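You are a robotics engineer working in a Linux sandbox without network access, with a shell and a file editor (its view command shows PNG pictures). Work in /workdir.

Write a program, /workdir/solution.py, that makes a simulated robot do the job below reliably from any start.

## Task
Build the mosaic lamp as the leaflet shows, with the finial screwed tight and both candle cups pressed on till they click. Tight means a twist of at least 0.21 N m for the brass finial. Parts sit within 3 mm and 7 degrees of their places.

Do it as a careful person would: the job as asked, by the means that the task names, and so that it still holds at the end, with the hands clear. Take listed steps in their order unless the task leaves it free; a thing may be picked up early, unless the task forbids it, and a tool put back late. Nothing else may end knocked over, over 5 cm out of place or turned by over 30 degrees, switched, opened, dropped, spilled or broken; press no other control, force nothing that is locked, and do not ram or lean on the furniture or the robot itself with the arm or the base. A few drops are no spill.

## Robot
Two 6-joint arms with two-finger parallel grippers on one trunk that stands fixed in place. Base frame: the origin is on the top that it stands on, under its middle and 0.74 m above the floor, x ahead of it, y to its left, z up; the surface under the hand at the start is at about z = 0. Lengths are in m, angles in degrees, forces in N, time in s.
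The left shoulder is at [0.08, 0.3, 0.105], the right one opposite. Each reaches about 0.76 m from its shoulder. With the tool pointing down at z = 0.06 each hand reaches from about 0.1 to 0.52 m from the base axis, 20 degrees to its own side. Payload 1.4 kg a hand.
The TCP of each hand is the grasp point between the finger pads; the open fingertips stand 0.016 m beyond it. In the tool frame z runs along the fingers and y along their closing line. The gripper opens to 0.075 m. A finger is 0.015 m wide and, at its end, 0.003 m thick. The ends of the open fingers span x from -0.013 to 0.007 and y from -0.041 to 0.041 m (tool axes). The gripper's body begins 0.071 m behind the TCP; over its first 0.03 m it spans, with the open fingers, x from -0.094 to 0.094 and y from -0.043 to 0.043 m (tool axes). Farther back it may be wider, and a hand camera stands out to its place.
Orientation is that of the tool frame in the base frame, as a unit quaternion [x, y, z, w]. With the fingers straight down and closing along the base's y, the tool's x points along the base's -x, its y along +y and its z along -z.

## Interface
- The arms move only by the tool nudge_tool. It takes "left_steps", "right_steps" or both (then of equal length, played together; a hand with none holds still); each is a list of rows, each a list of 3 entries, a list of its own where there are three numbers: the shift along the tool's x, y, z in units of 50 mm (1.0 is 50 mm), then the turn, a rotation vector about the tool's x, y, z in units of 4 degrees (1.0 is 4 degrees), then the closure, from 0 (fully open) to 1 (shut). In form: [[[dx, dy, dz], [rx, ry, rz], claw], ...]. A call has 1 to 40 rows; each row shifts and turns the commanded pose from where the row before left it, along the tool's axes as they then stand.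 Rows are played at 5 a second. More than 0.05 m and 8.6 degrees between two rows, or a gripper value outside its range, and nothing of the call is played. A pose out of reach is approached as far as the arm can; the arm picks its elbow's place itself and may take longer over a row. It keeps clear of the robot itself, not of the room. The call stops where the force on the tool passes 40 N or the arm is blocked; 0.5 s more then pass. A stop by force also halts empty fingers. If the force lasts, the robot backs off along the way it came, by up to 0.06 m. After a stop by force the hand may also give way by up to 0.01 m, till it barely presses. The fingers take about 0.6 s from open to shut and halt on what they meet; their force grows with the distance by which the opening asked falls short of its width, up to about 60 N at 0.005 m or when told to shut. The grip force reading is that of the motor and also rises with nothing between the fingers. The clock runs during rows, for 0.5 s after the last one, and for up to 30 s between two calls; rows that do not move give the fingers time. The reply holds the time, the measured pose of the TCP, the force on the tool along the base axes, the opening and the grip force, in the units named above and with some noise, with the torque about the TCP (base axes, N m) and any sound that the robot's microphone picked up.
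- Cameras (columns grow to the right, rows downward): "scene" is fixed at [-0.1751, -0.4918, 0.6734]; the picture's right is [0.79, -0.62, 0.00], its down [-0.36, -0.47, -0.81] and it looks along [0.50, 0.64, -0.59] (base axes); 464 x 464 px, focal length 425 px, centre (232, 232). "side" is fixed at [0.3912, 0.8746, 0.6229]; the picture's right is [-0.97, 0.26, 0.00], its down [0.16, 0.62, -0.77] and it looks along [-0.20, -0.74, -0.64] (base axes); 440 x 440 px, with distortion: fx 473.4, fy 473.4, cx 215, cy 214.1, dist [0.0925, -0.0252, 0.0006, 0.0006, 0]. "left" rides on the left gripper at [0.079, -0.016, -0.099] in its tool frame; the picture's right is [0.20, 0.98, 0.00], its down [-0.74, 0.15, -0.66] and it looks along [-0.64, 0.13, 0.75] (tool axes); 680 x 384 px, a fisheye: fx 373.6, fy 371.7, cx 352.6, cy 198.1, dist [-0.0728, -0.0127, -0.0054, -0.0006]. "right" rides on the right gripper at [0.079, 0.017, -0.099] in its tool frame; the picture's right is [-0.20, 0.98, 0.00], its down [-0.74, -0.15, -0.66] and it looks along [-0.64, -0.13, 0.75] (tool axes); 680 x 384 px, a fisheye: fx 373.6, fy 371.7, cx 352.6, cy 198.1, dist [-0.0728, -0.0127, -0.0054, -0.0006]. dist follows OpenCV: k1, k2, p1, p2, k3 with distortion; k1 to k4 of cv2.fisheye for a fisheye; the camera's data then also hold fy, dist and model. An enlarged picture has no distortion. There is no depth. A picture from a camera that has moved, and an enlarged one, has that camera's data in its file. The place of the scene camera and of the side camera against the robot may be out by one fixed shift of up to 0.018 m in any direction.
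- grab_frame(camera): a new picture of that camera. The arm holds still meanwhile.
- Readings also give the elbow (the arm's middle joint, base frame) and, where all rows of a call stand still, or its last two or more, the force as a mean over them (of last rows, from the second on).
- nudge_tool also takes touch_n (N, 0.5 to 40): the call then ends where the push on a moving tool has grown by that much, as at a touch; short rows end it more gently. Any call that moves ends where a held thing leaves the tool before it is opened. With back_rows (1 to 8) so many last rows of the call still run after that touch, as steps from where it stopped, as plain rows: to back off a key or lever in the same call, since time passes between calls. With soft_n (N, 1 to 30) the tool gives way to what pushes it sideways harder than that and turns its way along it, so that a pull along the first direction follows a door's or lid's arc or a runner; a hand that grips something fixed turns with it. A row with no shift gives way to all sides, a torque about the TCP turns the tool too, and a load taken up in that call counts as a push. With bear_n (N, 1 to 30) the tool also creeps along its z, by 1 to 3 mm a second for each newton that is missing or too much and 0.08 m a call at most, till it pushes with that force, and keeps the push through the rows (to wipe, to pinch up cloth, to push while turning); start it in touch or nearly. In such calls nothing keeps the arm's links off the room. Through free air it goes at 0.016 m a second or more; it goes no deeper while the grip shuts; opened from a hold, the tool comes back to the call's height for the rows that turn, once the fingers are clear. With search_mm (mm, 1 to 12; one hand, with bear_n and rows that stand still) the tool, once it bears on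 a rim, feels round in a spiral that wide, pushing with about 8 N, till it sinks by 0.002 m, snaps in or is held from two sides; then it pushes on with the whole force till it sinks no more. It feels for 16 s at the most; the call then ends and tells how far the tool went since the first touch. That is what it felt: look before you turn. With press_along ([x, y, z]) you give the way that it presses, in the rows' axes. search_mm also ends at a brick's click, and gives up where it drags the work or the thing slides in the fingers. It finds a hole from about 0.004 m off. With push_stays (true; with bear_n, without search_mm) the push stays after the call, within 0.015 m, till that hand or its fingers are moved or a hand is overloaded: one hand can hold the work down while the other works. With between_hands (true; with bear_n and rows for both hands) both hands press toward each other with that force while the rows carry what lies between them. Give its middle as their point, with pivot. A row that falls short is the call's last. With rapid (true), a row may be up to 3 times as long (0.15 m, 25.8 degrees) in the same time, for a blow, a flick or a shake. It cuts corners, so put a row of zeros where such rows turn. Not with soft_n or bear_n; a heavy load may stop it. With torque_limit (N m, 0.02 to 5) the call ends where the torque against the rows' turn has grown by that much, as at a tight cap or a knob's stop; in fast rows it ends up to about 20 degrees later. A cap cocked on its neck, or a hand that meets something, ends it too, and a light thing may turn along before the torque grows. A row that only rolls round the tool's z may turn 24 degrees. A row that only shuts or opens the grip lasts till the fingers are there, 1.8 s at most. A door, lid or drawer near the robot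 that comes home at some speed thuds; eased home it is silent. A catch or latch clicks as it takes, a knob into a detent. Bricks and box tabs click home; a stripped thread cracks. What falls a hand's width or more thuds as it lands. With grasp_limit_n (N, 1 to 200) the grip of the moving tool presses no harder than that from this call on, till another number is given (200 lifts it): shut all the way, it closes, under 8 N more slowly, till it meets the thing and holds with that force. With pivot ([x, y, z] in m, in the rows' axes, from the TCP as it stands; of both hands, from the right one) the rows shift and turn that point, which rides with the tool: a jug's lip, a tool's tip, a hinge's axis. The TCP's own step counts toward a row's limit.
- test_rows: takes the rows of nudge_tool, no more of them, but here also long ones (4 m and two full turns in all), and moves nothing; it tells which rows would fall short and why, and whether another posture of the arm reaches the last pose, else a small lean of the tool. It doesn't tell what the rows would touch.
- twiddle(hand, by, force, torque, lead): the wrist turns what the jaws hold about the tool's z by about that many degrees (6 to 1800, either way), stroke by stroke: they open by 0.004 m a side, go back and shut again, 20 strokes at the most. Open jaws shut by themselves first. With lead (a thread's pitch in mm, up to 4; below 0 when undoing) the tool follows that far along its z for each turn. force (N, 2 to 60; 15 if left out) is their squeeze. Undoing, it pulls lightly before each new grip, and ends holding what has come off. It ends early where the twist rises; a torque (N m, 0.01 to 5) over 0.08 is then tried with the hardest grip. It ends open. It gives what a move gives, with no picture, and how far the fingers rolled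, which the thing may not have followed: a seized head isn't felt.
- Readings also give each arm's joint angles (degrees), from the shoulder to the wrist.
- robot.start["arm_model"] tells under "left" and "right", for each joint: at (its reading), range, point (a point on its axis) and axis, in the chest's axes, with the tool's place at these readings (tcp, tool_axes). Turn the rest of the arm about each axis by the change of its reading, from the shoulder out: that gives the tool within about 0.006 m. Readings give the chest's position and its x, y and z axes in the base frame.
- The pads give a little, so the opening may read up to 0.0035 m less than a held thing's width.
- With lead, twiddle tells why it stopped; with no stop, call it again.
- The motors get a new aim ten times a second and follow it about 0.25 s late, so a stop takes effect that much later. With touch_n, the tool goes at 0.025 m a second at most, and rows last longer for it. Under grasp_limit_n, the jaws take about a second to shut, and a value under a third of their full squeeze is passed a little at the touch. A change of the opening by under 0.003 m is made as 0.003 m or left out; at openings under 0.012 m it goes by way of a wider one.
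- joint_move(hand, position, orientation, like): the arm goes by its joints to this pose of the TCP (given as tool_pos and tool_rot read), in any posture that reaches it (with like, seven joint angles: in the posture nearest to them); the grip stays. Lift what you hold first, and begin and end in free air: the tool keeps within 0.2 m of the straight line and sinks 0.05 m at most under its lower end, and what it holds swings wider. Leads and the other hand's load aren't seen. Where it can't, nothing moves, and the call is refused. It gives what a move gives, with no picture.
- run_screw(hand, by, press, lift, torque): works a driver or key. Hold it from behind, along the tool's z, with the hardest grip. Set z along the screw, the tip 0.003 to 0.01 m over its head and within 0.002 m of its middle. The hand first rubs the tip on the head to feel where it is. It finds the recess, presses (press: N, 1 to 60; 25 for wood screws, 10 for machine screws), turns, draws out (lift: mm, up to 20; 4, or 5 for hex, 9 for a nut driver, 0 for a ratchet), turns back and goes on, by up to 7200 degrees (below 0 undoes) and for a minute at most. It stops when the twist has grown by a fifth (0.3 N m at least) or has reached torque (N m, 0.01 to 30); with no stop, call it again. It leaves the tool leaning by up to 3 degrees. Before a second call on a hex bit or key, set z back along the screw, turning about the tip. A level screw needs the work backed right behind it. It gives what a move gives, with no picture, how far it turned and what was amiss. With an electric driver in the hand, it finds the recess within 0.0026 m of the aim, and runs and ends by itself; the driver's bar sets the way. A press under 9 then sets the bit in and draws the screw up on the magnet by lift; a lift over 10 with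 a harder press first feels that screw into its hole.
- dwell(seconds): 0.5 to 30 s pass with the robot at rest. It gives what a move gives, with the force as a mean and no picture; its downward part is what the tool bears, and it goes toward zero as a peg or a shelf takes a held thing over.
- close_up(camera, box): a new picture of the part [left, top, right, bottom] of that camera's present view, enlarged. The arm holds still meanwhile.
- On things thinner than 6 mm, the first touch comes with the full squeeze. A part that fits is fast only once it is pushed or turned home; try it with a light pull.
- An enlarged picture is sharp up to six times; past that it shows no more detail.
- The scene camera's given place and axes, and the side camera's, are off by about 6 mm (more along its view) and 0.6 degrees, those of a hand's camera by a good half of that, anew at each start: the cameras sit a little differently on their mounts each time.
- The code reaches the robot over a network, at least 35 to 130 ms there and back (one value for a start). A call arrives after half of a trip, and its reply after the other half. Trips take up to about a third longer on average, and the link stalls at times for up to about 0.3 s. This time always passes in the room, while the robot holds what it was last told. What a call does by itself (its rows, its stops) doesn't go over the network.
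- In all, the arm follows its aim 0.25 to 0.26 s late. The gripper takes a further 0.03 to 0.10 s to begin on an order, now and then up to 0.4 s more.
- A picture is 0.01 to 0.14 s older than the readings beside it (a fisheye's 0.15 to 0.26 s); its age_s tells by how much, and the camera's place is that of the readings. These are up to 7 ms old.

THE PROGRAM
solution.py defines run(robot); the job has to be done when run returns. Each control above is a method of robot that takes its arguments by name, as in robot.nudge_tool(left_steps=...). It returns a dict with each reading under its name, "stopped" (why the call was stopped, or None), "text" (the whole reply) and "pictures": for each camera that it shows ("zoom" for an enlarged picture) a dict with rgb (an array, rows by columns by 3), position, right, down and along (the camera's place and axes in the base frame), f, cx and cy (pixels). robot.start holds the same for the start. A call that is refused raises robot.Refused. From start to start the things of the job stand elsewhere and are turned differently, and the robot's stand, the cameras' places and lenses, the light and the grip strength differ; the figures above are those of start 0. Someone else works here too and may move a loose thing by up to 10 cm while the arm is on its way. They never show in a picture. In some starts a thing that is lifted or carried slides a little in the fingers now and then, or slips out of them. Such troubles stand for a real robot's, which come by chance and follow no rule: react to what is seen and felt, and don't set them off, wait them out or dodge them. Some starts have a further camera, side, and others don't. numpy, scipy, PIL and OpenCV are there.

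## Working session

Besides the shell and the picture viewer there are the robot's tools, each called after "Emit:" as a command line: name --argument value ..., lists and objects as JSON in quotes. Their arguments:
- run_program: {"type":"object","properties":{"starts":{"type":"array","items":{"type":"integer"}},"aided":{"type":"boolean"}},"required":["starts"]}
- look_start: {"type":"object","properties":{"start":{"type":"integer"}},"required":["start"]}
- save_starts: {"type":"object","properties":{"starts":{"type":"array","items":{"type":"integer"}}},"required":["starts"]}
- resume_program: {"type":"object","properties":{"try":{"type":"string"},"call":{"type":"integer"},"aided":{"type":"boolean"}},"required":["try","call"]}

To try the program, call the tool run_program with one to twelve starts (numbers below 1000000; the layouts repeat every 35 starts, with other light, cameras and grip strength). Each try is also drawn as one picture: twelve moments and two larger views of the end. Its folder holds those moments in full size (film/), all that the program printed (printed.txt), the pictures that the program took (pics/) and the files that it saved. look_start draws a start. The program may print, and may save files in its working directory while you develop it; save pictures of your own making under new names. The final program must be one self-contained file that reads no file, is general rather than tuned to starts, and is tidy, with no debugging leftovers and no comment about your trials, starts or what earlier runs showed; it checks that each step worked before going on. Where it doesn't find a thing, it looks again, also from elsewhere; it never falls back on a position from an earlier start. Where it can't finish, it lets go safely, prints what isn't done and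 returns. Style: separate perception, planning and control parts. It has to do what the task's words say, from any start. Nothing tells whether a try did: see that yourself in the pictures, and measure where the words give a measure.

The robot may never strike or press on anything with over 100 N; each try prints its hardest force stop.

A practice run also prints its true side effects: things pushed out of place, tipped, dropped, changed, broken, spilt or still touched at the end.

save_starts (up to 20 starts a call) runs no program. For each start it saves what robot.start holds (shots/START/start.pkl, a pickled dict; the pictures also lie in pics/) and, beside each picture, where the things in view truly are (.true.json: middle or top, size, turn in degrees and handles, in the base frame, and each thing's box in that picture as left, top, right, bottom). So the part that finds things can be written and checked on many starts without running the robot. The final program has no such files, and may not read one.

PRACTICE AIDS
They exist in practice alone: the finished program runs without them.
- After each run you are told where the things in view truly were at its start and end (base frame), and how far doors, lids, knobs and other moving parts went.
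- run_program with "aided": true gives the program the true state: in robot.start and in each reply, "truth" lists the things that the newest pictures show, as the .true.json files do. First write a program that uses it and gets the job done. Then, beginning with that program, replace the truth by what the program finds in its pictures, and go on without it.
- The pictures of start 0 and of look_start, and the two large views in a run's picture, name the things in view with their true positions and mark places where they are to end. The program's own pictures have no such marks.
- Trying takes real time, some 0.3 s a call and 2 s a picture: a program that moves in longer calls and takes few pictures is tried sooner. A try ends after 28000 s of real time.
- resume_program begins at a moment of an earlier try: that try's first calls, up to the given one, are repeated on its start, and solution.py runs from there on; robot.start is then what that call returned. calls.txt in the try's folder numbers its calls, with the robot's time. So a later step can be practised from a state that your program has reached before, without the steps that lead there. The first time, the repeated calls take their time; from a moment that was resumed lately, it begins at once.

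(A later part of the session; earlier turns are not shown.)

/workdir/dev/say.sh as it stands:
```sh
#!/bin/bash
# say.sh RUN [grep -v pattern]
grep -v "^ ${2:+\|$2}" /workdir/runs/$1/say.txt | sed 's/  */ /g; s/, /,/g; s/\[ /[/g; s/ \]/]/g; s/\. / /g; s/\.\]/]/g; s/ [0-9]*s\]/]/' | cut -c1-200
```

Emit:
run_program --starts '[11,13,15,16,18,19,21,24,25,28]' --aided true

```text
start 11: the program ran to its end; ended at 3306 s after 1831 calls; force stops 0; side effects: none; picture: runs/015_start11/film.png
truly, at the start (base frame, m): brass bell middle [0.335, 0.27, 0.02], turned -90.0 degrees; blue eye bead middle [0.185, 0.19, 0.021], turned -90.0 degrees; brass collar middle [0.335, 0.11, 0.01], turned -90.0 degrees; two-armed bracket middle [0.26, 0.195, 0.016], turned -90.0 degrees; red bead middle [0.185, 0.275, 0.016], turned -90.0 degrees; votive candle middle [0.25, -0.311, 0.02], turned -164.0 degrees; mosaic shade middle [0.349, -0.284, 0.039], turned -90.0 degrees; votive candle middle [0.282, -0.37, 0.02], turned -156.0 degrees; mosaic shade middle [0.348, -0.394, 0.039], turned -90.0 degrees; brass finial middle [0.185, 0.11, 0.024], turned 90.0 degrees; candle cup middle [0.187, -0.284, 0.018], turned 90.0 degrees; candle cup middle [0.186, -0.394, 0.018], turned 90.0 degrees; yellow t-shirt middle [0.335, 0.434, 0.035], its own corners (two of the hem, then the upper outer ends) [[0.356, 0.344, 0.014], [0.369, 0.429, 0.002], [0.407, 0.504, 0.001], [0.245, 0.395, 0.004]], the middle of its top edge [0.294, 0.52, 0.004], 22% lying open; green shade tray middle [0.269, -0.339, 0.007], turned -90.0 degrees; green stem tray middle [0.26, 0.195, 0.007], turned -90.0 degrees; lamp leaflet middle [0.537, -0.103, 0.133], turned -93.0 degrees
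truly, at the end (base frame, m): brass bell middle [0.284, -0.07, 0.046], turned 170.0 degrees; blue eye bead middle [0.286, -0.07, 0.079], turned -130.0 degrees; brass collar middle [0.285, -0.07, 0.102], turned -96.0 degrees; two-armed bracket middle [0.285, -0.07, 0.12], turned -92.0 degrees; red bead middle [0.285, -0.071, 0.136], turned 39.0 degrees; votive candle middle [0.302, -0.335, 0.022], turned -58.0 degrees; mosaic shade middle [0.342, -0.289, 0.032], turned 132.0 degrees; votive candle middle [0.288, 0.009, 0.153], turned -65.0 degrees; mosaic shade middle [0.284, -0.384, 0.032], turned -97.0 degrees; brass finial middle [0.285, -0.07, 0.167], turned 48.0 degrees; candle cup middle [0.389, -0.149, 0.014], turned -66.0 degrees; candle cup middle [0.288, 0.01, 0.133], turned -120.0 degrees; green shade tray middle [0.269, -0.339, 0.007], turned -90.0 degrees; yellow t-shirt middle [0.335, 0.434, 0.035], its own corners (two of the hem, then the upper outer ends) [[0.356, 0.344, 0.014], [0.369, 0.429, 0.002], [0.407, 0.504, 0.001], [0.245, 0.395, 0.004]], the middle of its top edge [0.294, 0.52, 0.004], 22% lying open; green stem tray middle [0.26, 0.195, 0.007], turned -90.0 degrees; orange napkin middle [0.319, -0.567, 0.018], its own corners [[0.327, -0.548, 0.001], [0.421, -0.593, 0.001], [0.231, -0.557, 0.04], [0.183, -0.553, 0.001]], 22% lying open
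Attempt 1 at the bracket failed: the part slipped out of the fingers.
Attempt 1 at the shade failed: the part slipped out of the fingers.
Attempt 2 at the shade failed: the shade is nowhere to be seen.
Attempt 3 at the shade failed: the shade is nowhere to be seen.
Attempt 4 at the shade failed: the shade is nowhere to be seen.
Attempt 5 at the shade failed: the shade is nowhere to be seen.
Attempt 6 at the shade failed: the shade is nowhere to be seen.
Attempt 7 at the shade failed: the shade is nowhere to be seen.
Attempt 8 at the shade failed: the shade is nowhere to be seen.
Stopped, as the shade cannot be built in.  Not built in: shade.
[1830 3299s] placed 0 [ 0.  0. -0.  0.  0.  0.] [342, -289, 4, 132, 90] | real 5286 s

start 13: the program ran to its end; ended at 972 s after 567 calls; force stops 0; side effects: none; picture: runs/015_start13/film.png
truly, at the start (base frame, m): brass bell middle [0.335, 0.27, 0.02], turned -90.0 degrees; blue eye bead middle [0.185, 0.19, 0.021], turned -90.0 degrees; brass collar middle [0.335, 0.11, 0.01], turned -90.0 degrees; two-armed bracket middle [0.26, 0.195, 0.016], turned -90.0 degrees; red bead middle [0.185, 0.275, 0.016], turned -90.0 degrees; votive candle middle [0.279, -0.282, 0.02], turned -11.0 degrees; mosaic shade middle [0.34, -0.28, 0.039], turned -90.0 degrees; votive candle middle [0.258, -0.39, 0.02], turned -90.0 degrees; mosaic shade middle [0.34, -0.39, 0.039], turned -90.0 degrees; brass finial middle [0.185, 0.11, 0.024], turned 90.0 degrees; candle cup middle [0.178, -0.28, 0.018], turned 90.0 degrees; candle cup middle [0.178, -0.39, 0.018], turned 90.0 degrees; yellow t-shirt middle [0.335, 0.434, 0.035], its own corners (two of the hem, then the upper outer ends) [[0.356, 0.344, 0.014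], [0.369, 0.429, 0.002], [0.407, 0.504, 0.001], [0.245, 0.395, 0.004]], the middle of its top edge [0.294, 0.52, 0.004], 22% lying open; green shade tray middle [0.26, -0.335, 0.007], turned -90.0 degrees; green stem tray middle [0.26, 0.195, 0.007], turned -90.0 degrees; lamp leaflet middle [0.518, -0.116, 0.133], turned -94.0 degrees
truly, at the end (base frame, m): brass bell middle [0.284, -0.07, 0.046], turned 166.0 degrees; blue eye bead middle [0.285, -0.07, 0.079], turned 65.0 degrees; brass collar middle [0.286, -0.07, 0.102], turned -70.0 degrees; two-armed bracket middle [0.285, -0.07, 0.12], turned -91.0 degrees; red bead middle [0.286, -0.07, 0.136], turned -120.0 degrees; votive candle middle [0.283, -0.149, 0.153], turned 10.0 degrees; mosaic shade middle [0.284, 0.01, 0.175], turned -117.0 degrees; votive candle middle [0.284, 0.009, 0.153], turned -31.0 degrees; mosaic shade middle [0.284, -0.15, 0.175], turned -73.0 degrees; brass finial middle [0.285, -0.07, 0.167], turned 46.0 degrees; candle cup middle [0.284, -0.15, 0.133], turned 170.0 degrees; candle cup middle [0.285, 0.01, 0.133], turned -119.0 degrees; green shade tray middle [0.26, -0.335, 0.007], turned -90.0 degrees; yellow t-shirt middle [0.335, 0.434, 0.035], its own corners (two of the hem, then the upper outer ends) [[0.356, 0.344, 0.014], [0.369, 0.429, 0.002], [0.407, 0.504, 0.001], [0.245, 0.395, 0.004]], the middle of its top edge [0.294, 0.52, 0.004], 22% lying open; green stem tray middle [0.26, 0.195, 0.007], turned -90.0 degrees; orange napkin middle [0.319, -0.567, 0.018], its own corners [[0.327, -0.548, 0.001], [0.421, -0.593, 0.001], [0.231, -0.557, 0.04], [0.183, -0.553, 0.001]], 22% lying open
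Attempt 1 at the blue bead failed: the part slipped out of the fingers.
Attempt 1 at the shade failed: the shade is not where it was.
The lamp is built.
[566 968s] placed 1 [-1.3  0.4 -0.5  0.3 -0.3  0. ] [284, 10, 140, -117, 0] | real 2051 s

start 15: the program ran to its end; ended at 1084 s after 595 calls; force stops 0; side effects: none; picture: runs/015_start15/film.png
truly, at the start (base frame, m): brass bell middle [0.335, 0.27, 0.02], turned -90.0 degrees; blue eye bead middle [0.185, 0.19, 0.021], turned -90.0 degrees; brass collar middle [0.335, 0.11, 0.01], turned -90.0 degrees; two-armed bracket middle [0.26, 0.195, 0.016], turned -90.0 degrees; red bead middle [0.185, 0.275, 0.016], turned -90.0 degrees; votive candle middle [0.261, -0.316, 0.02], turned 26.0 degrees; mosaic shade middle [0.342, -0.275, 0.039], turned -89.0 degrees; votive candle middle [0.253, -0.38, 0.02], turned -69.0 degrees; mosaic shade middle [0.344, -0.385, 0.039], turned -89.0 degrees; brass finial middle [0.185, 0.11, 0.024], turned 90.0 degrees; candle cup middle [0.18, -0.277, 0.018], turned 91.0 degrees; candle cup middle [0.182, -0.387, 0.018], turned 91.0 degrees; yellow t-shirt middle [0.335, 0.434, 0.035], its own corners (two of the hem, then the upper outer ends) [[0.356, 0.344, 0.014], [0.369, 0.429, 0.002], [0.407, 0.504, 0.001], [0.245, 0.395, 0.004]], the middle of its top edge [0.294, 0.52, 0.004], 22% lying open; green shade tray middle [0.263, -0.331, 0.007], turned -89.0 degrees; green stem tray middle [0.26, 0.195, 0.007], turned -90.0 degrees; lamp leaflet middle [0.513, -0.105, 0.133], turned -91.0 degrees
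truly, at the end (base frame, m): brass bell middle [0.284, -0.07, 0.046], turned -170.0 degrees; blue eye bead middle [0.285, -0.069, 0.079], turned 120.0 degrees; brass collar middle [0.284, -0.07, 0.102], turned -157.0 degrees; two-armed bracket middle [0.285, -0.07, 0.12], turned -90.0 degrees; red bead middle [0.284, -0.07, 0.136], turned 147.0 degrees; votive candle middle [0.261, -0.316, 0.02], turned 26.0 degrees; mosaic shade middle [0.342, -0.275, 0.039], turned -89.0 degrees; votive candle middle [0.286, -0.152, 0.145], turned 69.0 degrees; mosaic shade middle [0.344, -0.385, 0.039], turned -89.0 degrees; brass finial middle [0.285, -0.07, 0.167], turned 33.0 degrees; candle cup middle [0.286, 0.01, 0.133], turned -135.0 degrees; candle cup middle [0.265, -0.191, 0.024], turned -103.0 degrees; green shade tray middle [0.263, -0.331, 0.007], turned -89.0 degrees; yellow t-shirt middle [0.335, 0.434, 0.035], its own corners (two of the hem, then the upper outer ends) [[0.356, 0.344, 0.014], [0.369, 0.429, 0.002], [0.407, 0.504, 0.001], [0.245, 0.395, 0.004]], the middle of its top edge [0.294, 0.52, 0.004], 22% lying open; green stem tray middle [0.26, 0.195, 0.007], turned -90.0 degrees; orange napkin middle [0.319, -0.567, 0.018], its own corners [[0.327, -0.548, 0.001], [0.421, -0.593, 0.001], [0.231, -0.557, 0.04], [0.183, -0.553, 0.001]], 22% lying open
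Attempt 1 at the collar failed: the collar is not where it was.
Attempt 1 at the red bead failed: the right arm was stopped on its way.
Attempt 1 at the cup failed: the fingers met something beside the cup.
Attempt 1 at the candle failed: the candle does not go down.
Attempt 2 at the candle failed: the candle does not go down.
Attempt 3 at the candle failed: the candle is not where it was.
Attempt 4 at the candle failed: the candle does not rest in its place.
Attempt 5 at the candle failed: no hand can reach the candle.
Attempt 6 at the candle failed: no hand can reach the candle.
Attempt 7 at the candle failed: no hand can reach the candle.
Attempt 8 at the candle failed: no hand can reach the candle.
Stopped, as the candle cannot be built in.  Not built in: candle, candle, shade, shade.
[595 1084s] TEXT hardest press of base, trunk or arm so far: 31 N | real 2195 s

start 16: the program ran to its end; ended at 1330 s after 801 calls; force stops 0; side effects: none; picture: runs/015_start16/film.png
truly, at the start (base frame, m): brass bell middle [0.335, 0.27, 0.02], turned -90.0 degrees; blue eye bead middle [0.185, 0.19, 0.021], turned -90.0 degrees; brass collar middle [0.335, 0.11, 0.01], turned -90.0 degrees; two-armed bracket middle [0.26, 0.195, 0.016], turned -90.0 degrees; red bead middle [0.185, 0.275, 0.016], turned -90.0 degrees; votive candle middle [0.268, -0.277, 0.02], turned 168.0 degrees; mosaic shade middle [0.346, -0.238, 0.039], turned -93.0 degrees; votive candle middle [0.257, -0.343, 0.02], turned -93.0 degrees; mosaic shade middle [0.339, -0.347, 0.039], turned -93.0 degrees; brass finial middle [0.185, 0.11, 0.024], turned 90.0 degrees; candle cup middle [0.184, -0.228, 0.018], turned 87.0 degrees; candle cup middle [0.178, -0.338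, 0.018], turned 87.0 degrees; yellow t-shirt middle [0.335, 0.434, 0.035], its own corners (two of the hem, then the upper outer ends) [[0.356, 0.344, 0.014], [0.369, 0.429, 0.002], [0.407, 0.504, 0.001], [0.245, 0.395, 0.004]], the middle of its top edge [0.294, 0.52, 0.004], 22% lying open; green shade tray middle [0.263, -0.288, 0.007], turned -93.0 degrees; green stem tray middle [0.26, 0.195, 0.007], turned -90.0 degrees; lamp leaflet middle [0.519, -0.056, 0.133], turned -87.0 degrees
truly, at the end (base frame, m): brass bell middle [0.284, -0.07, 0.046], turned 170.0 degrees; blue eye bead middle [0.284, -0.07, 0.079], turned 120.0 degrees; brass collar middle [0.284, -0.07, 0.102], turned -127.0 degrees; two-armed bracket middle [0.285, -0.07, 0.12], turned -92.0 degrees; red bead middle [0.284, -0.07, 0.136], turned 177.0 degrees; votive candle middle [0.286, 0.01, 0.153], turned 177.0 degrees; mosaic shade middle [0.281, -0.15, 0.175], turned -43.0 degrees; votive candle middle [0.281, -0.15, 0.153], turned -94.0 degrees; mosaic shade middle [0.287, 0.01, 0.175], turned -33.0 degrees; brass finial middle [0.285, -0.07, 0.167], turned 45.0 degrees; candle cup middle [0.287, 0.01, 0.133], turned -160.0 degrees; candle cup middle [0.282, -0.15, 0.133], turned -134.0 degrees; yellow t-shirt middle [0.335, 0.434, 0.035], its own corners (two of the hem, then the upper outer ends) [[0.356, 0.344, 0.014], [0.369, 0.429, 0.002], [0.407, 0.504, 0.001], [0.245, 0.395, 0.004]], the middle of its top edge [0.294, 0.52, 0.004], 22% lying open; green shade tray middle [0.263, -0.288, 0.007], turned -93.0 degrees; green stem tray middle [0.26, 0.195, 0.007], turned -90.0 degrees; orange napkin middle [0.319, -0.567, 0.018], its own corners [[0.327, -0.548, 0.001], [0.421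, -0.593, 0.001], [0.231, -0.557, 0.04], [0.183, -0.553, 0.001]], 22% lying open
Attempt 1 at the collar failed: the collar is not where it was.
Attempt 1 at the finial failed: the robot refused a call: row 1 steps farther than a row can; nothing moved.
Attempt 2 at the finial failed: the robot refused a call: row 1 steps farther than a row can; nothing moved.
Attempt 3 at the finial failed: the finial is not where it was.
Attempt 4 at the finial failed: the finial is nowhere to be seen.
Attempt 1 at the cup failed: the cup is not where it was.
The lamp is built.
[800 1326s] placed 1 [-0.4  0.2 -0.4  0.   0.   0. ] [287, 10, 140, -33, 0] | real 2537 s

start 18: the program ran to its end; ended at 939 s after 529 calls; force stops 0; side effects: none; picture: runs/015_start18/film.png
truly, at the start (base frame, m): brass bell middle [0.335, 0.27, 0.02], turned -90.0 degrees; blue eye bead middle [0.185, 0.19, 0.021], turned -90.0 degrees; brass collar middle [0.335, 0.11, 0.01], turned -90.0 degrees; two-armed bracket middle [0.26, 0.195, 0.016], turned -90.0 degrees; red bead middle [0.185, 0.275, 0.016], turned -90.0 degrees; votive candle middle [0.252, -0.278, 0.02], turned -91.0 degrees; mosaic shade middle [0.334, -0.28, 0.039], turned -91.0 degrees; votive candle middle [0.23, -0.375, 0.02], turned -91.0 degrees; mosaic shade middle [0.332, -0.39, 0.039], turned -91.0 degrees; brass finial middle [0.185, 0.11, 0.024], turned 90.0 degrees; candle cup middle [0.172, -0.277, 0.018], turned 89.0 degrees; candle cup middle [0.17, -0.387, 0.018], turned 89.0 degrees; yellow t-shirt middle [0.335, 0.434, 0.035], its own corners (two of the hem, then the upper outer ends) [[0.356, 0.344, 0.014], [0.369, 0.429, 0.002], [0.407, 0.504, 0.001], [0.245, 0.395, 0.004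]], the middle of its top edge [0.294, 0.52, 0.004], 22% lying open; green shade tray middle [0.253, -0.333, 0.007], turned -91.0 degrees; green stem tray middle [0.26, 0.195, 0.007], turned -90.0 degrees; lamp leaflet middle [0.515, -0.093, 0.133], turned -89.0 degrees
truly, at the end (base frame, m): brass bell middle [0.284, -0.07, 0.046], turned -170.0 degrees; blue eye bead middle [0.286, -0.07, 0.079], turned -134.0 degrees; brass collar middle [0.286, -0.07, 0.102], turned -90.0 degrees; two-armed bracket middle [0.285, -0.07, 0.12], turned -91.0 degrees; red bead middle [0.285, -0.07, 0.136], turned 48.0 degrees; votive candle middle [0.282, -0.15, 0.153], turned -41.0 degrees; mosaic shade middle [0.287, 0.01, 0.175], turned -61.0 degrees; votive candle middle [0.287, 0.009, 0.153], turned -42.0 degrees; mosaic shade middle [0.282, -0.15, 0.175], turned 3.0 degrees; brass finial middle [0.285, -0.07, 0.167], turned 43.0 degrees; candle cup middle [0.283, -0.15, 0.133], turned -153.0 degrees; candle cup middle [0.287, 0.01, 0.133], turned 138.0 degrees; green shade tray middle [0.253, -0.333, 0.007], turned -91.0 degrees; yellow t-shirt middle [0.335, 0.434, 0.035], its own corners (two of the hem, then the upper outer ends) [[0.356, 0.344, 0.014], [0.369, 0.429, 0.002], [0.407, 0.504, 0.001], [0.245, 0.395, 0.004]], the middle of its top edge [0.294, 0.52, 0.004], 22% lying open; green stem tray middle [0.26, 0.195, 0.007], turned -90.0 degrees; orange napkin middle [0.319, -0.567, 0.018], its own corners [[0.327, -0.548, 0.001], [0.421, -0.593, 0.001], [0.231, -0.557, 0.04], [0.183, -0.553, 0.001]], 22% lying open
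The lamp is built.
[528 935s] placed 1 [-0.1 -0.5 -0.4  0.  -0.  -0. ] [287, 10, 140, -61, 0] | real 1879 s

start 19: the program ran to its end; ended at 955 s after 548 calls; force stops 0; side effects: none; picture: runs/015_start19/film.png
truly, at the start (base frame, m): brass bell middle [0.385, 0.52, 0.02], turned -90.0 degrees; blue eye bead middle [0.235, 0.44, 0.021], turned -90.0 degrees; brass collar middle [0.385, 0.36, 0.01], turned -90.0 degrees; two-armed bracket middle [0.31, 0.445, 0.016], turned -90.0 degrees; red bead middle [0.235, 0.525, 0.016], turned -90.0 degrees; votive candle middle [0.303, -0.028, 0.02], turned -91.0 degrees; mosaic shade middle [0.385, -0.03, 0.039], turned -91.0 degrees; votive candle middle [0.297, -0.096, 0.02], turned -37.0 degrees; mosaic shade middle [0.383, -0.14, 0.039], turned -91.0 degrees; brass finial middle [0.235, 0.36, 0.024], turned 90.0 degrees; candle cup middle [0.223, -0.027, 0.018], turned 89.0 degrees; candle cup middle [0.221, -0.137, 0.018], turned 89.0 degrees; orange napkin middle [0.369, -0.317, 0.018], its own corners [[0.377, -0.298, 0.001], [0.471, -0.343, 0.001], [0.281, -0.307, 0.04], [0.233, -0.303, 0.001]], 22% lying open; lamp foot middle [0.335, 0.18, 0.08], turned -90.0 degrees; green stem tray middle [0.31, 0.445, 0.007], turned -90.0 degrees; lamp leaflet middle [0.551, 0.126, 0.133], turned -90.0 degrees
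truly, at the end (base frame, m): brass bell middle [0.336, 0.18, 0.046], turned -156.0 degrees; blue eye bead middle [0.335, 0.18, 0.079], turned -161.0 degrees; brass collar middle [0.335, 0.181, 0.102], turned -122.0 degrees; two-armed bracket middle [0.335, 0.18, 0.12], turned 89.0 degrees; red bead middle [0.334, 0.18, 0.136], turned 168.0 degrees; votive candle middle [0.333, 0.101, 0.153], turned -91.0 degrees; mosaic shade middle [0.334, 0.101, 0.175], turned -112.0 degrees; votive candle middle [0.335, 0.26, 0.153], turned 3.0 degrees; mosaic shade middle [0.336, 0.26, 0.175], turned -52.0 degrees; brass finial middle [0.335, 0.18, 0.167], turned -16.0 degrees; candle cup middle [0.334, 0.1, 0.133], turned 90.0 degrees; candle cup middle [0.336, 0.26, 0.133], turned 140.0 degrees; green stem tray middle [0.31, 0.445, 0.007], turned -90.0 degrees; orange napkin middle [0.369, -0.317, 0.018], its own corners [[0.377, -0.298, 0.001], [0.471, -0.343, 0.001], [0.281, -0.307, 0.04], [0.233, -0.303, 0.001]], 22% lying open; lamp foot middle [0.335, 0.18, 0.08], turned -90.0 degrees; green shade tray middle [0.304, -0.084, 0.007], turned -91.0 degrees
Attempt 1 at the finial failed: the part slipped out of the fingers.
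Attempt 1 at the cup failed: the part slipped out of the fingers.
The lamp is built.
[547 952s] placed 1 [ 0.4 -0.1 -0.2  0.3 -0.2  0. ] [336, 260, 140, -52, 0] | real 1979 s

start 21: the program ran to its end; ended at 968 s after 566 calls; force stops 0; side effects: none; picture: runs/015_start21/film.png
truly, at the start (base frame, m): brass bell middle [0.335, 0.27, 0.02], turned -90.0 degrees; blue eye bead middle [0.185, 0.19, 0.021], turned -90.0 degrees; brass collar middle [0.335, 0.11, 0.01], turned -90.0 degrees; two-armed bracket middle [0.26, 0.195, 0.016], turned -90.0 degrees; red bead middle [0.185, 0.275, 0.016], turned -90.0 degrees; votive candle middle [0.249, -0.283, 0.02], turned 77.0 degrees; mosaic shade middle [0.333, -0.235, 0.039], turned -87.0 degrees; votive candle middle [0.257, -0.349, 0.02], turned -87.0 degrees; mosaic shade middle [0.339, -0.345, 0.039], turned -87.0 degrees; brass finial middle [0.185, 0.11, 0.024], turned 90.0 degrees; candle cup middle [0.171, -0.243, 0.018], turned 93.0 degrees; candle cup middle [0.177, -0.353, 0.018], turned 93.0 degrees; yellow t-shirt middle [0.335, 0.434, 0.035], its own corners (two of the hem, then the upper outer ends) [[0.356, 0.344, 0.014], [0.369, 0.429, 0.002], [0.407, 0.504, 0.001], [0.245, 0.395, 0.004]], the middle of its top edge [0.294, 0.52, 0.004], 22% lying open; green shade tray middle [0.256, -0.294, 0.007], turned -87.0 degrees; green stem tray middle [0.26, 0.195, 0.007], turned -90.0 degrees; lamp foot middle [0.285, -0.07, 0.08], turned -90.0 degrees
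truly, at the end (base frame, m): brass bell middle [0.284, -0.07, 0.046], turned 170.0 degrees; blue eye bead middle [0.284, -0.07, 0.079], turned 14.0 degrees; brass collar middle [0.286, -0.07, 0.102], turned -81.0 degrees; two-armed bracket middle [0.285, -0.07, 0.12], turned -91.0 degrees; red bead middle [0.286, -0.07, 0.136], turned -104.0 degrees; votive candle middle [0.285, 0.01, 0.153], turned 101.0 degrees; mosaic shade middle [0.285, 0.01, 0.175], turned -147.0 degrees; votive candle middle [0.284, -0.15, 0.153], turned -84.0 degrees; mosaic shade middle [0.284, -0.15, 0.175], turned -67.0 degrees; brass finial middle [0.285, -0.07, 0.167], turned 47.0 degrees; candle cup middle [0.286, 0.01, 0.133], turned 116.0 degrees; candle cup middle [0.284, -0.15, 0.133], turned -124.0 degrees; yellow t-shirt middle [0.335, 0.434, 0.035], its own corners (two of the hem, then the upper outer ends) [[0.356, 0.344, 0.014], [0.369, 0.429, 0.002], [0.407, 0.504, 0.001], [0.245, 0.395, 0.004]], the middle of its top edge [0.294, 0.52, 0.004], 22% lying open; green shade tray middle [0.256, -0.294, 0.007], turned -87.0 degrees; green stem tray middle [0.26, 0.195, 0.007], turned -90.0 degrees; orange napkin middle [0.319, -0.567, 0.018], its own corners [[0.327, -0.548, 0.001], [0.421, -0.593, 0.001], [0.231, -0.557, 0.04], [0.183, -0.553, 0.001]], 22% lying open
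Attempt 1 at the cup failed: the part slipped out of the fingers.
The lamp is built.
[565 964s] placed 1 [-0.9  0.1 -0.5  0.   0.1 -0. ] [285, 10, 140, -147, 0] | real 1870 s

start 24: the program ran to its end; ended at 999 s after 556 calls; force stops 0; side effects: none; picture: runs/015_start24/film.png
truly, at the start (base frame, m): brass bell middle [0.335, 0.27, 0.02], turned -90.0 degrees; blue eye bead middle [0.185, 0.19, 0.021], turned -90.0 degrees; brass collar middle [0.335, 0.11, 0.01], turned -90.0 degrees; two-armed bracket middle [0.26, 0.195, 0.016], turned -90.0 degrees; red bead middle [0.185, 0.275, 0.016], turned -90.0 degrees; votive candle middle [0.235, -0.297, 0.02], turned -49.0 degrees; mosaic shade middle [0.328, -0.264, 0.039], turned -91.0 degrees; votive candle middle [0.243, -0.372, 0.02], turned -91.0 degrees; mosaic shade middle [0.325, -0.374, 0.039], turned -91.0 degrees; brass finial middle [0.185, 0.11, 0.024], turned 90.0 degrees; candle cup middle [0.166, -0.26, 0.018], turned 89.0 degrees; candle cup middle [0.163, -0.37, 0.018], turned 89.0 degrees; yellow t-shirt middle [0.335, 0.434, 0.035], its own corners (two of the hem, then the upper outer ends) [[0.356, 0.344, 0.014], [0.369, 0.429, 0.002], [0.407, 0.504, 0.001], [0.245, 0.395, 0.004]], the middle of its top edge [0.294, 0.52, 0.004], 22% lying open; green shade tray middle [0.246, -0.317, 0.007], turned -91.0 degrees; green stem tray middle [0.26, 0.195, 0.007], turned -90.0 degrees; lamp leaflet middle [0.52, -0.105, 0.133], turned -92.0 degrees
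truly, at the end (base frame, m): brass bell middle [0.285, -0.07, 0.046], turned -169.0 degrees; blue eye bead middle [0.284, -0.07, 0.079], turned 10.0 degrees; brass collar middle [0.284, -0.07, 0.102], turned -121.0 degrees; two-armed bracket middle [0.284, -0.07, 0.12], turned -90.0 degrees; red bead middle [0.284, -0.07, 0.136], turned 49.0 degrees; votive candle middle [0.283, -0.149, 0.153], turned -79.0 degrees; mosaic shade middle [0.283, -0.149, 0.175], turned -90.0 degrees; votive candle middle [0.285, 0.011, 0.153], turned -60.0 degrees; mosaic shade middle [0.285, 0.011, 0.175], turned -20.0 degrees; brass finial middle [0.285, -0.07, 0.167], turned 38.0 degrees; candle cup middle [0.285, 0.01, 0.133], turned -10.0 degrees; candle cup middle [0.284, -0.15, 0.133], turned -30.0 degrees; green shade tray middle [0.246, -0.317, 0.007], turned -91.0 degrees; yellow t-shirt middle [0.335, 0.434, 0.035], its own corners (two of the hem, then the upper outer ends) [[0.356, 0.344, 0.014], [0.369, 0.429, 0.002], [0.407, 0.504, 0.001], [0.245, 0.395, 0.004]], the middle of its top edge [0.294, 0.52, 0.004], 22% lying open; green stem tray middle [0.26, 0.195, 0.007], turned -90.0 degrees; orange napkin middle [0.319, -0.567, 0.018], its own corners [[0.327, -0.548, 0.001], [0.421, -0.593, 0.001], [0.231, -0.557, 0.04], [0.183, -0.553, 0.001]], 22% lying open
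The lamp is built.
[555 995s] placed 1 [-0.5  0.2  0.2  0.  -0.  -0. ] [285, 11, 140, -20, 0] | real 1944 s

start 25: the program ran to its end; ended at 886 s after 508 calls; force stops 0; side effects: none; picture: runs/015_start25/film.png
truly, at the start (base frame, m): brass bell middle [0.385, 0.52, 0.02], turned -90.0 degrees; blue eye bead middle [0.235, 0.44, 0.021], turned -90.0 degrees; brass collar middle [0.385, 0.36, 0.01], turned -90.0 degrees; two-armed bracket middle [0.31, 0.445, 0.016], turned -90.0 degrees; red bead middle [0.235, 0.525, 0.016], turned -90.0 degrees; votive candle middle [0.309, -0.031, 0.02], turned -90.0 degrees; mosaic shade middle [0.391, -0.031, 0.039], turned -90.0 degrees; votive candle middle [0.298, -0.13, 0.02], turned 145.0 degrees; mosaic shade middle [0.391, -0.141, 0.039], turned -90.0 degrees; brass finial middle [0.235, 0.36, 0.024], turned 90.0 degrees; candle cup middle [0.229, -0.031, 0.018], turned 90.0 degrees; candle cup middle [0.229, -0.141, 0.018], turned 90.0 degrees; orange napkin middle [0.369, -0.317, 0.018], its own corners [[0.377, -0.298, 0.001], [0.471, -0.343, 0.001], [0.281, -0.307, 0.04], [0.233, -0.303, 0.001]], 22% lying open; lamp foot middle [0.335, 0.18, 0.08], turned -90.0 degrees; green stem tray middle [0.31, 0.445, 0.007], turned -90.0 degrees; lamp leaflet middle [0.553, 0.151, 0.133], turned -88.0 degrees
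truly, at the end (base frame, m): brass bell middle [0.336, 0.18, 0.046], turned -160.0 degrees; blue eye bead middle [0.335, 0.18, 0.079], turned -160.0 degrees; brass collar middle [0.335, 0.18, 0.102], turned -121.0 degrees; two-armed bracket middle [0.335, 0.18, 0.12], turned 89.0 degrees; red bead middle [0.334, 0.18, 0.136], turned 158.0 degrees; votive candle middle [0.333, 0.101, 0.153], turned -110.0 degrees; mosaic shade middle [0.333, 0.1, 0.175], turned -85.0 degrees; votive candle middle [0.335, 0.259, 0.153], turned 175.0 degrees; mosaic shade middle [0.337, 0.259, 0.175], turned -50.0 degrees; brass finial middle [0.335, 0.18, 0.167], turned -22.0 degrees; candle cup middle [0.333, 0.1, 0.133], turned 80.0 degrees; candle cup middle [0.336, 0.26, 0.133], turned 81.0 degrees; green stem tray middle [0.31, 0.445, 0.007], turned -90.0 degrees; orange napkin middle [0.369, -0.317, 0.018], its own corners [[0.377, -0.298, 0.001], [0.471, -0.343, 0.001], [0.281, -0.307, 0.04], [0.233, -0.303, 0.001]], 22% lying open; lamp foot middle [0.335, 0.18, 0.08], turned -90.0 degrees; green shade tray middle [0.311, -0.086, 0.007], turned -90.0 degrees
Attempt 1 at the shade failed: the shade is not where it was.
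The lamp is built.
[507 883s] placed 1 [ 0.4  0.  -0.1 -0.1 -0.   0. ] [337, 259, 140, -50, 0] | real 1815 s

start 28: the program ran to its end; ended at 1118 s after 654 calls; force stops 0; side effects: none; picture: runs/015_start28/film.png
truly, at the start (base frame, m): brass bell middle [0.335, 0.27, 0.02], turned -90.0 degrees; blue eye bead middle [0.185, 0.19, 0.021], turned -90.0 degrees; brass collar middle [0.335, 0.11, 0.01], turned -90.0 degrees; two-armed bracket middle [0.26, 0.195, 0.016], turned -90.0 degrees; red bead middle [0.185, 0.275, 0.016], turned -90.0 degrees; votive candle middle [0.246, -0.283, 0.02], turned -90.0 degrees; mosaic shade middle [0.328, -0.283, 0.039], turned -90.0 degrees; votive candle middle [0.253, -0.339, 0.02], turned -10.0 degrees; mosaic shade middle [0.328, -0.393, 0.039], turned -90.0 degrees; brass finial middle [0.185, 0.11, 0.024], turned 90.0 degrees; candle cup middle [0.166, -0.282, 0.018], turned 90.0 degrees; candle cup middle [0.166, -0.392, 0.018], turned 90.0 degrees; yellow t-shirt middle [0.335, 0.434, 0.035], its own corners (two of the hem, then the upper outer ends) [[0.356, 0.344, 0.014], [0.369, 0.429, 0.002], [0.407, 0.504, 0.001], [0.245, 0.395, 0.004]], the middle of its top edge [0.294, 0.52, 0.004], 22% lying open; green shade tray middle [0.248, -0.338, 0.007], turned -90.0 degrees; green stem tray middle [0.26, 0.195, 0.007], turned -90.0 degrees; lamp leaflet middle [0.521, -0.076, 0.133], turned -93.0 degrees
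truly, at the end (base frame, m): brass bell middle [0.284, -0.07, 0.046], turned -169.0 degrees; blue eye bead middle [0.286, -0.07, 0.079], turned -133.0 degrees; brass collar middle [0.286, -0.07, 0.102], turned -100.0 degrees; two-armed bracket middle [0.285, -0.07, 0.12], turned -90.0 degrees; red bead middle [0.286, -0.07, 0.136], turned -129.0 degrees; votive candle middle [0.284, 0.01, 0.153], turned 19.0 degrees; mosaic shade middle [0.284, 0.01, 0.175], turned -61.0 degrees; votive candle middle [0.285, -0.149, 0.153], turned 71.0 degrees; mosaic shade middle [0.285, -0.149, 0.175], turned -10.0 degrees; brass finial middle [0.285, -0.07, 0.167], turned 46.0 degrees; candle cup middle [0.285, -0.15, 0.133], turned -58.0 degrees; candle cup middle [0.285, 0.01, 0.133], turned -130.0 degrees; green shade tray middle [0.248, -0.338, 0.007], turned -90.0 degrees; yellow t-shirt middle [0.335, 0.434, 0.035], its own corners (two of the hem, then the upper outer ends) [[0.356, 0.344, 0.014], [0.369, 0.429, 0.002], [0.407, 0.504, 0.001], [0.245, 0.395, 0.004]], the middle of its top edge [0.294, 0.52, 0.004], 22% lying open; green stem tray middle [0.26, 0.195, 0.007], turned -90.0 degrees; orange napkin middle [0.319, -0.567, 0.018], its own corners [[0.327, -0.548, 0.001], [0.421, -0.593, 0.001], [0.231, -0.557, 0.04], [0.183, -0.553, 0.001]], 22% lying open
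Attempt 1 at the cup failed: the fingers met something beside the cup.
Attempt 2 at the cup failed: the cup is not where it was.
Attempt 3 at the cup failed: the part slipped out of the fingers.
Attempt 4 at the cup failed: the cup is not where it was.
Attempt 1 at the cup failed: the part slipped out of the fingers.
The lamp is built.
[654 1118s] TEXT hardest press of base, trunk or arm so far: 35 N | real 2231 s
```

```bash
cd /workdir; dev/say.sh 015_start11 "twist\|turned" | awk '/step 6/,0' | head -90 | cut -c1-170
```

```text
[369] == step 6 cup real 1294
[371] TEXT every row is in reach
[371] plan cup right 14 0.33 0.74
[379] shut 0.0568 [0.5 -1.1 -0.7 -0.1 -0.1 0.4]
[384] raw grip [0.4 0.5 -1 -0.3 -0.2 0.1] 0.6816 1.454
[384] grip [0.1 0.4 -0.6 -0.2 -0.2 0.1] opening 0.0568
[384] base True ['bell','finial','foot'] [-0.7 0.1 -0.1] from foot [-2.5 -80.2 118.8]
[388] above [-0.9 0 -0.2 -0.2 0 -0]
[389] lowered [-0.1 0.4 2.6 0.6 -0.5 -0.1] [0.5 1.1 3.6]
[391] pecked [0 0] [0.2 0.9 2.7 0.5 -0.4 0] [0.6 -0.3 2.9]
[393] pecked [1.6 0] [1.7 0.5 2.6 0.4 -0.3 -0.1] [0 2.2 3.5]
[395] pecked [0.8 1.4] [1.3 2.5 2.5 0.6 -0.6 0] [0.3 0.9 4.1]
[397] pecked [-0.8 1.4] [-1.2 2.1 2.6 0.4 -0.2 -0.3] [1.3 0.7 4.4]
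[399] pecked [-1.6 0] [-1.4 0.2 2.5 0.6 -0.5 -0.5] [-0.9 0.1 1]
[401] pecked [-0.8 -1.4] [0 -2 0.7 0.1 -0.2 -0.4] [-0.5 0.5 0.5]
[402] press 6 [-0.4 0.1 5.8 0.3 0.4 -0.2] [0.4 1.7 2.8] [282,-150,125,-169,1]
[403] press 9 [-0.6 0.1 4.7 0.2 0.3 -0.1] [0.7 1.1 8.3] [282,-150,124,-169,1]
[404] press 12 [-1.3 0.4 3.5 0.2 0.4 -0.1] [1.1 -0.6 10.7] [282,-150,123,-169,1]
[405] press 15 [-1.5 0.4 2.2 0.2 0.5 -0.2] [-1.3 -0.6 12.2] [282,-150,122,-169,1]
[406] TEXT heard: snap
[406] press 18 [-1.8 -0.5 -1 0.1 0.8 -0.1] [-0.1 0.9 16.4] [282,-150,120,-169,0]
[407] press 0 [0 -0.4 0.6 0.3 0.3 -0.3] [0.4 1.2 0.6] [282,-150,120,-169,0]
[412] placed 1 [-0.2 -1.2 0.8 0.4 0.1 -0] [282,-150,120,-169,0]
[412] == step 7 cup real 1428
[413] TEXT every row is in reach
[413] plan cup right 17 0.78 0.76
[421] shut 0.0548 [0.5 -1 -0 0.1 0.2 -0.1]
[426] raw grip [1 0.3 -0.5 -0 0.1 0] 0.6597 1.26
[426] grip [0.8 0.2 -0.1 -0 0 0] opening 0.0548
[426] base True ['finial'] [-1.1 0.2 0] from foot [1.2 79.6 119]
[430] above [-1.9 0.2 -0.2 -0.1 -0 -0]
[431] lowered [-0.7 0.4 2.7 0.5 -0.4 -0] [-0.2 1.9 2.3]
[433] pecked [0 0] [-0.6 0.1 2.8 0.2 -0.2 0] [0.3 1.6 3.5]
[435] pecked [1.6 0] [0.8 -2.2 0.6 -0.2 0.1 -0] [0.4 1.7 2]
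[435] lowered [-0.8 -2.2 0.6 -0.2 0.1 -0] [0.4 1.7 2]
[436] press 6 [-0.6 0.2 5.3 0 0.3 -0.1] [0.1 -0.5 2.1] [288,10,125,-119,0]
[437] press 9 [-0 -0.5 4.4 0.2 0.2 -0.2] [-1.6 -1.1 5.5] [288,10,124,-119,0]
[438] press 12 [-0.7 -0.6 2.9 0.1 0.4 -0.1] [-2 -0.4 9] [288,10,123,-119,0]
[439] press 15 [-1.1 -0.7 1.6 0.1 0.4 -0.1] [-0.5 0.5 13.2] [288,10,122,-120,0]
[440] TEXT heard: snap
[440] press 18 [-2.1 -0.8 -1.7 0 0.6 -0.1] [-1.5 -0.4 14.9] [288,10,120,-120,0]
[441] press 0 [0.5 -0.1 0.8 0.5 0.1 -0.3] [0.8 2.4 2.3] [288,10,120,-120,0]
[446] placed 1 [0.2 -1.2 0.8 0.5 0.3 -0] [288,10,120,-120,0]
[446] == step 8 candle real 1558
[447] TEXT every row is in reach
[447] plan candle right 15 0.83 0.57
[455] shut 0.0347 [0.3 -1 -0.8 -0.2 0.1 -0]
[461] raw grip [-0.7 -0.1 3.1 -0.1 0.4 -0] 0.6659 2.493
[461] grip [0.1 0.1 1.5 -0.1 0.3 0] opening 0.0347
[461] base True ['cup','bell','red bead','collar','foot','cup','finial'] [-0.5 0.4 0.2] from foot [-3.2 -81.4 135.9]
[465] above [-0.3 -0.5 0.2 -0.2 -0.1 -0]
[466] lowered [0.3 0.3 0 0.1 -0.4 -0] [1 0.1 2.1]
[471] placed 1 [-0.5 0.8 -0.3 -0.4 0.7 -0] [281,-150,137,-53,0]
[471] == step 9 candle real 1627
[472] TEXT every row is in reach
[472] plan candle right 20 0.83 0.61
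[480] shut 0.035 [-0.7 -0.3 -1.4 0 0.3 0.1]
[485] raw grip [-0.9 -0.1 2.8 -0.1 0.1 0] 0.6768 2.206
[485] grip [-0.1 0.1 1.3 -0.1 0.1 0.1] opening 0.035
[485] base True ['cup'] [-0.1 -0.2 0.3] from foot [0.7 78.1 135.9]
[489] above [-1.6 0.5 -0.4 -0 0 -0]
[490] lowered [-1.5 0.6 3 0.5 -0.3 0] [-0.3 0.5 2.3]
[492] pecked [0 0] [-1.2 0.4 2.8 0.7 -0.4 0] [0 1.8 3.2]
[494] pecked [1.6 0] [1.9 -0.8 -0 0.1 0 -0] [-0.8 0.4 1.8]
[494] lowered [0.3 -0.8 -0 0.1 0 -0] [-0.8 0.4 1.8]
[499] placed 1 [0.4 -0.2 -0.3 -0.7 0.7 0] [288,8,137,-65,0]
[499] == step 10 shade real 1705
[499] plan shade right 20 0.86 0.64
[507] shut 0.0564 [-0.6 -1.3 -1.8 0 0.4 -0.1]
[513] raw grip [0.3 0.3 -0.2 -0.1 0.1 0] 0.7806 0.6573
[513] grip [0.1 0.2 0 -0 0.1 0] opening 0.0564
[513] base True ['cup','candle','red bead','collar','candle','cup','finial','blue bead'] [0 0.1 0] from foot [-3 -81.6 140.2]
[517] above [-1.1 0.4 -0.6 -0.1 0.1 -0]
[520] lowered [0.2 0.2 -1.5 0 -0.3 -0.1] [0.6 1.2 0.5]
[525] placed 1 [-0.8 0.9 -0.5 0.1 -0.1 0] [282,-150,140,-39,0]
[525] == step 11 shade real 1781
[525] plan shade right 25 0.89 0.72
[533] shut 0.0554 [-0.6 -1.1 -1.9 0 0.3 -0]
[535] TEXT stopped in row 6 (right hand): the held thing left the tool; the commanded pose is now the measured one
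[535] TROUBLE the part slipped out of the fingers [281,-384,1,-97,96]
[615] TEXT heard: pop,thud
[714] TROUBLE the shade is nowhere to be seen [342,-289,4,132,90]
[719] placed 0 [0 -0.1 0 0 0 0] [342,-289,4,132,90]
[724] placed 0 [0 -0.1 0 0 0 0] [342,-289,4,132,90]
[729] placed 0 [0.1 -0.1 0 0 0 0] [342,-289,4,132,90]
[908] TROUBLE the shade is nowhere to be seen [342,-289,4,132,90]
[1087] TROUBLE the shade is nowhere to be seen [342,-289,4,132,90]
[1091] placed 0 [-0 -0 0 0 0 0] [342,-289,4,132,90]
[1096] placed 0 [-0 -0 0 0 0 0] [342,-289,4,132,90]
[1102] placed 0 [-0 -0 0 0 0 0] [342,-289,4,132,90]
```

```bash
cd /workdir && for s in 11 13 19 21 28; do echo "-- $s"; dev/say.sh 015_start$s | grep -B3 -A2 "slipped" | cut -c1-220; done
```

```text
-- 11
[177] plan bracket left 20 0.78 0.57
[186] shut 0.0281 [-0.1 -0.4 -0.5 0 0.1 -0.3]
[187] TEXT stopped in row 6 (left hand): the held thing left the tool; the commanded pose is now the measured one
[187] TROUBLE the part slipped out of the fingers [261,196,4,-88,0]
[194] stem 1.239 0.787 bearing 127.9
[199] stem -0.03098 0.8583 bearing -145.7
--
[525] plan shade right 25 0.89 0.72
[533] shut 0.0554 [-0.6 -1.1 -1.9 0 0.3 -0]
[535] TEXT stopped in row 6 (right hand): the held thing left the tool; the commanded pose is now the measured one
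[535] TROUBLE the part slipped out of the fingers [281,-384,1,-97,96]
[615] TEXT heard: pop,thud
[714] TROUBLE the shade is nowhere to be seen [342,-289,4,132,90]
-- 13
[104] plan blue bead left -25 0.76 0.59
[113] shut 0.04 [0.4 0.8 -1 0.1 0.3 -0]
[114] TEXT stopped in row 6 (left hand): the held thing left the tool; the commanded pose is now the measured one
[114] TROUBLE the part slipped out of the fingers [188,190,4,-85,0]
[120] confirm blue bead False 0.7294 0.3271 [187.4 187.5 9]
[120] found blue bead [187.2 188.1 4.5]
-- 19
[314] turned True 0.7325 [0.2 -12.1 2.7] 0.03 0.0239 [335,180,148,172,0]
[318] turned True 0.2464 [0.2 -11.6 1] 0.07 0.0256 [335,180,148,61,0]
[322] TEXT stopped in row 12 (left hand): the held thing left the tool; the commanded pose is now the measured one
[322] TROUBLE the part slipped out of the fingers [335,180,148,78,0]
[327] placed 1 [-0.4 0.8 0 -0.1 0.1 -0] [335,180,148,78,0]
[327] anyhow finial left 17 0.69 0.69
--
[399] plan cup left 17 0.81 0.67
[407] shut 0.0551 [0.2 0.4 -1.5 0.2 -0 0.1]
[408] TEXT stopped in row 7 (left hand): the held thing left the tool; the commanded pose is now the measured one
[408] TROUBLE the part slipped out of the fingers [219,-136,4,81,0]
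[418] confirm cup False 0.6891 0.8093 [225.4 -137.7 3.5]
[418] found cup [225.1 -136.3 5.3]
-- 21
[420] TEXT every row is in reach
[420] aside [180.8 109.8 3.8]
[421] TEXT heard: thud | stopped in row 9 (right hand): the held thing left the tool; the commanded pose is now the measured one
[421] TROUBLE the part slipped out of the fingers [284,-150,120,-124,0]
[432] confirm cup False 0.7259 1.061 [175.1 -202.7 6.9]
[432] found cup [175.4 -203.8 5.6]
-- 28
[433] TEXT hardest press of base,trunk or arm so far: 35 N
[433] shut 0.0549 [-2.2 -0.3 -0.4 -0.1 -0.2 0.1]
[434] TEXT hardest press of base,trunk or arm so far: 35 N | stopped in row 7 (right hand): the held thing left the tool; the commanded pose is now the measured one
[434] TROUBLE the part slipped out of the fingers [328,107,4,-108,0]
[435] TEXT hardest press of base,trunk or arm so far: 35 N
[436] TEXT hardest press of base,trunk or arm so far: 35 N
--
[505] TEXT hardest press of base,trunk or arm so far: 35 N
[505] shut 0.056 [-0.6 0 -0.6 -0.1 0.1 0.3]
[506] TEXT hardest press of base,trunk or arm so far: 35 N | stopped in row 7 (right hand): the held thing left the tool; the commanded pose is now the measured one
[506] TROUBLE the part slipped out of the fingers [167,-390,4,80,0]
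[507] TEXT hardest press of base,trunk or arm so far: 35 N
[508] TEXT hardest press of base,trunk or arm so far: 35 N
```

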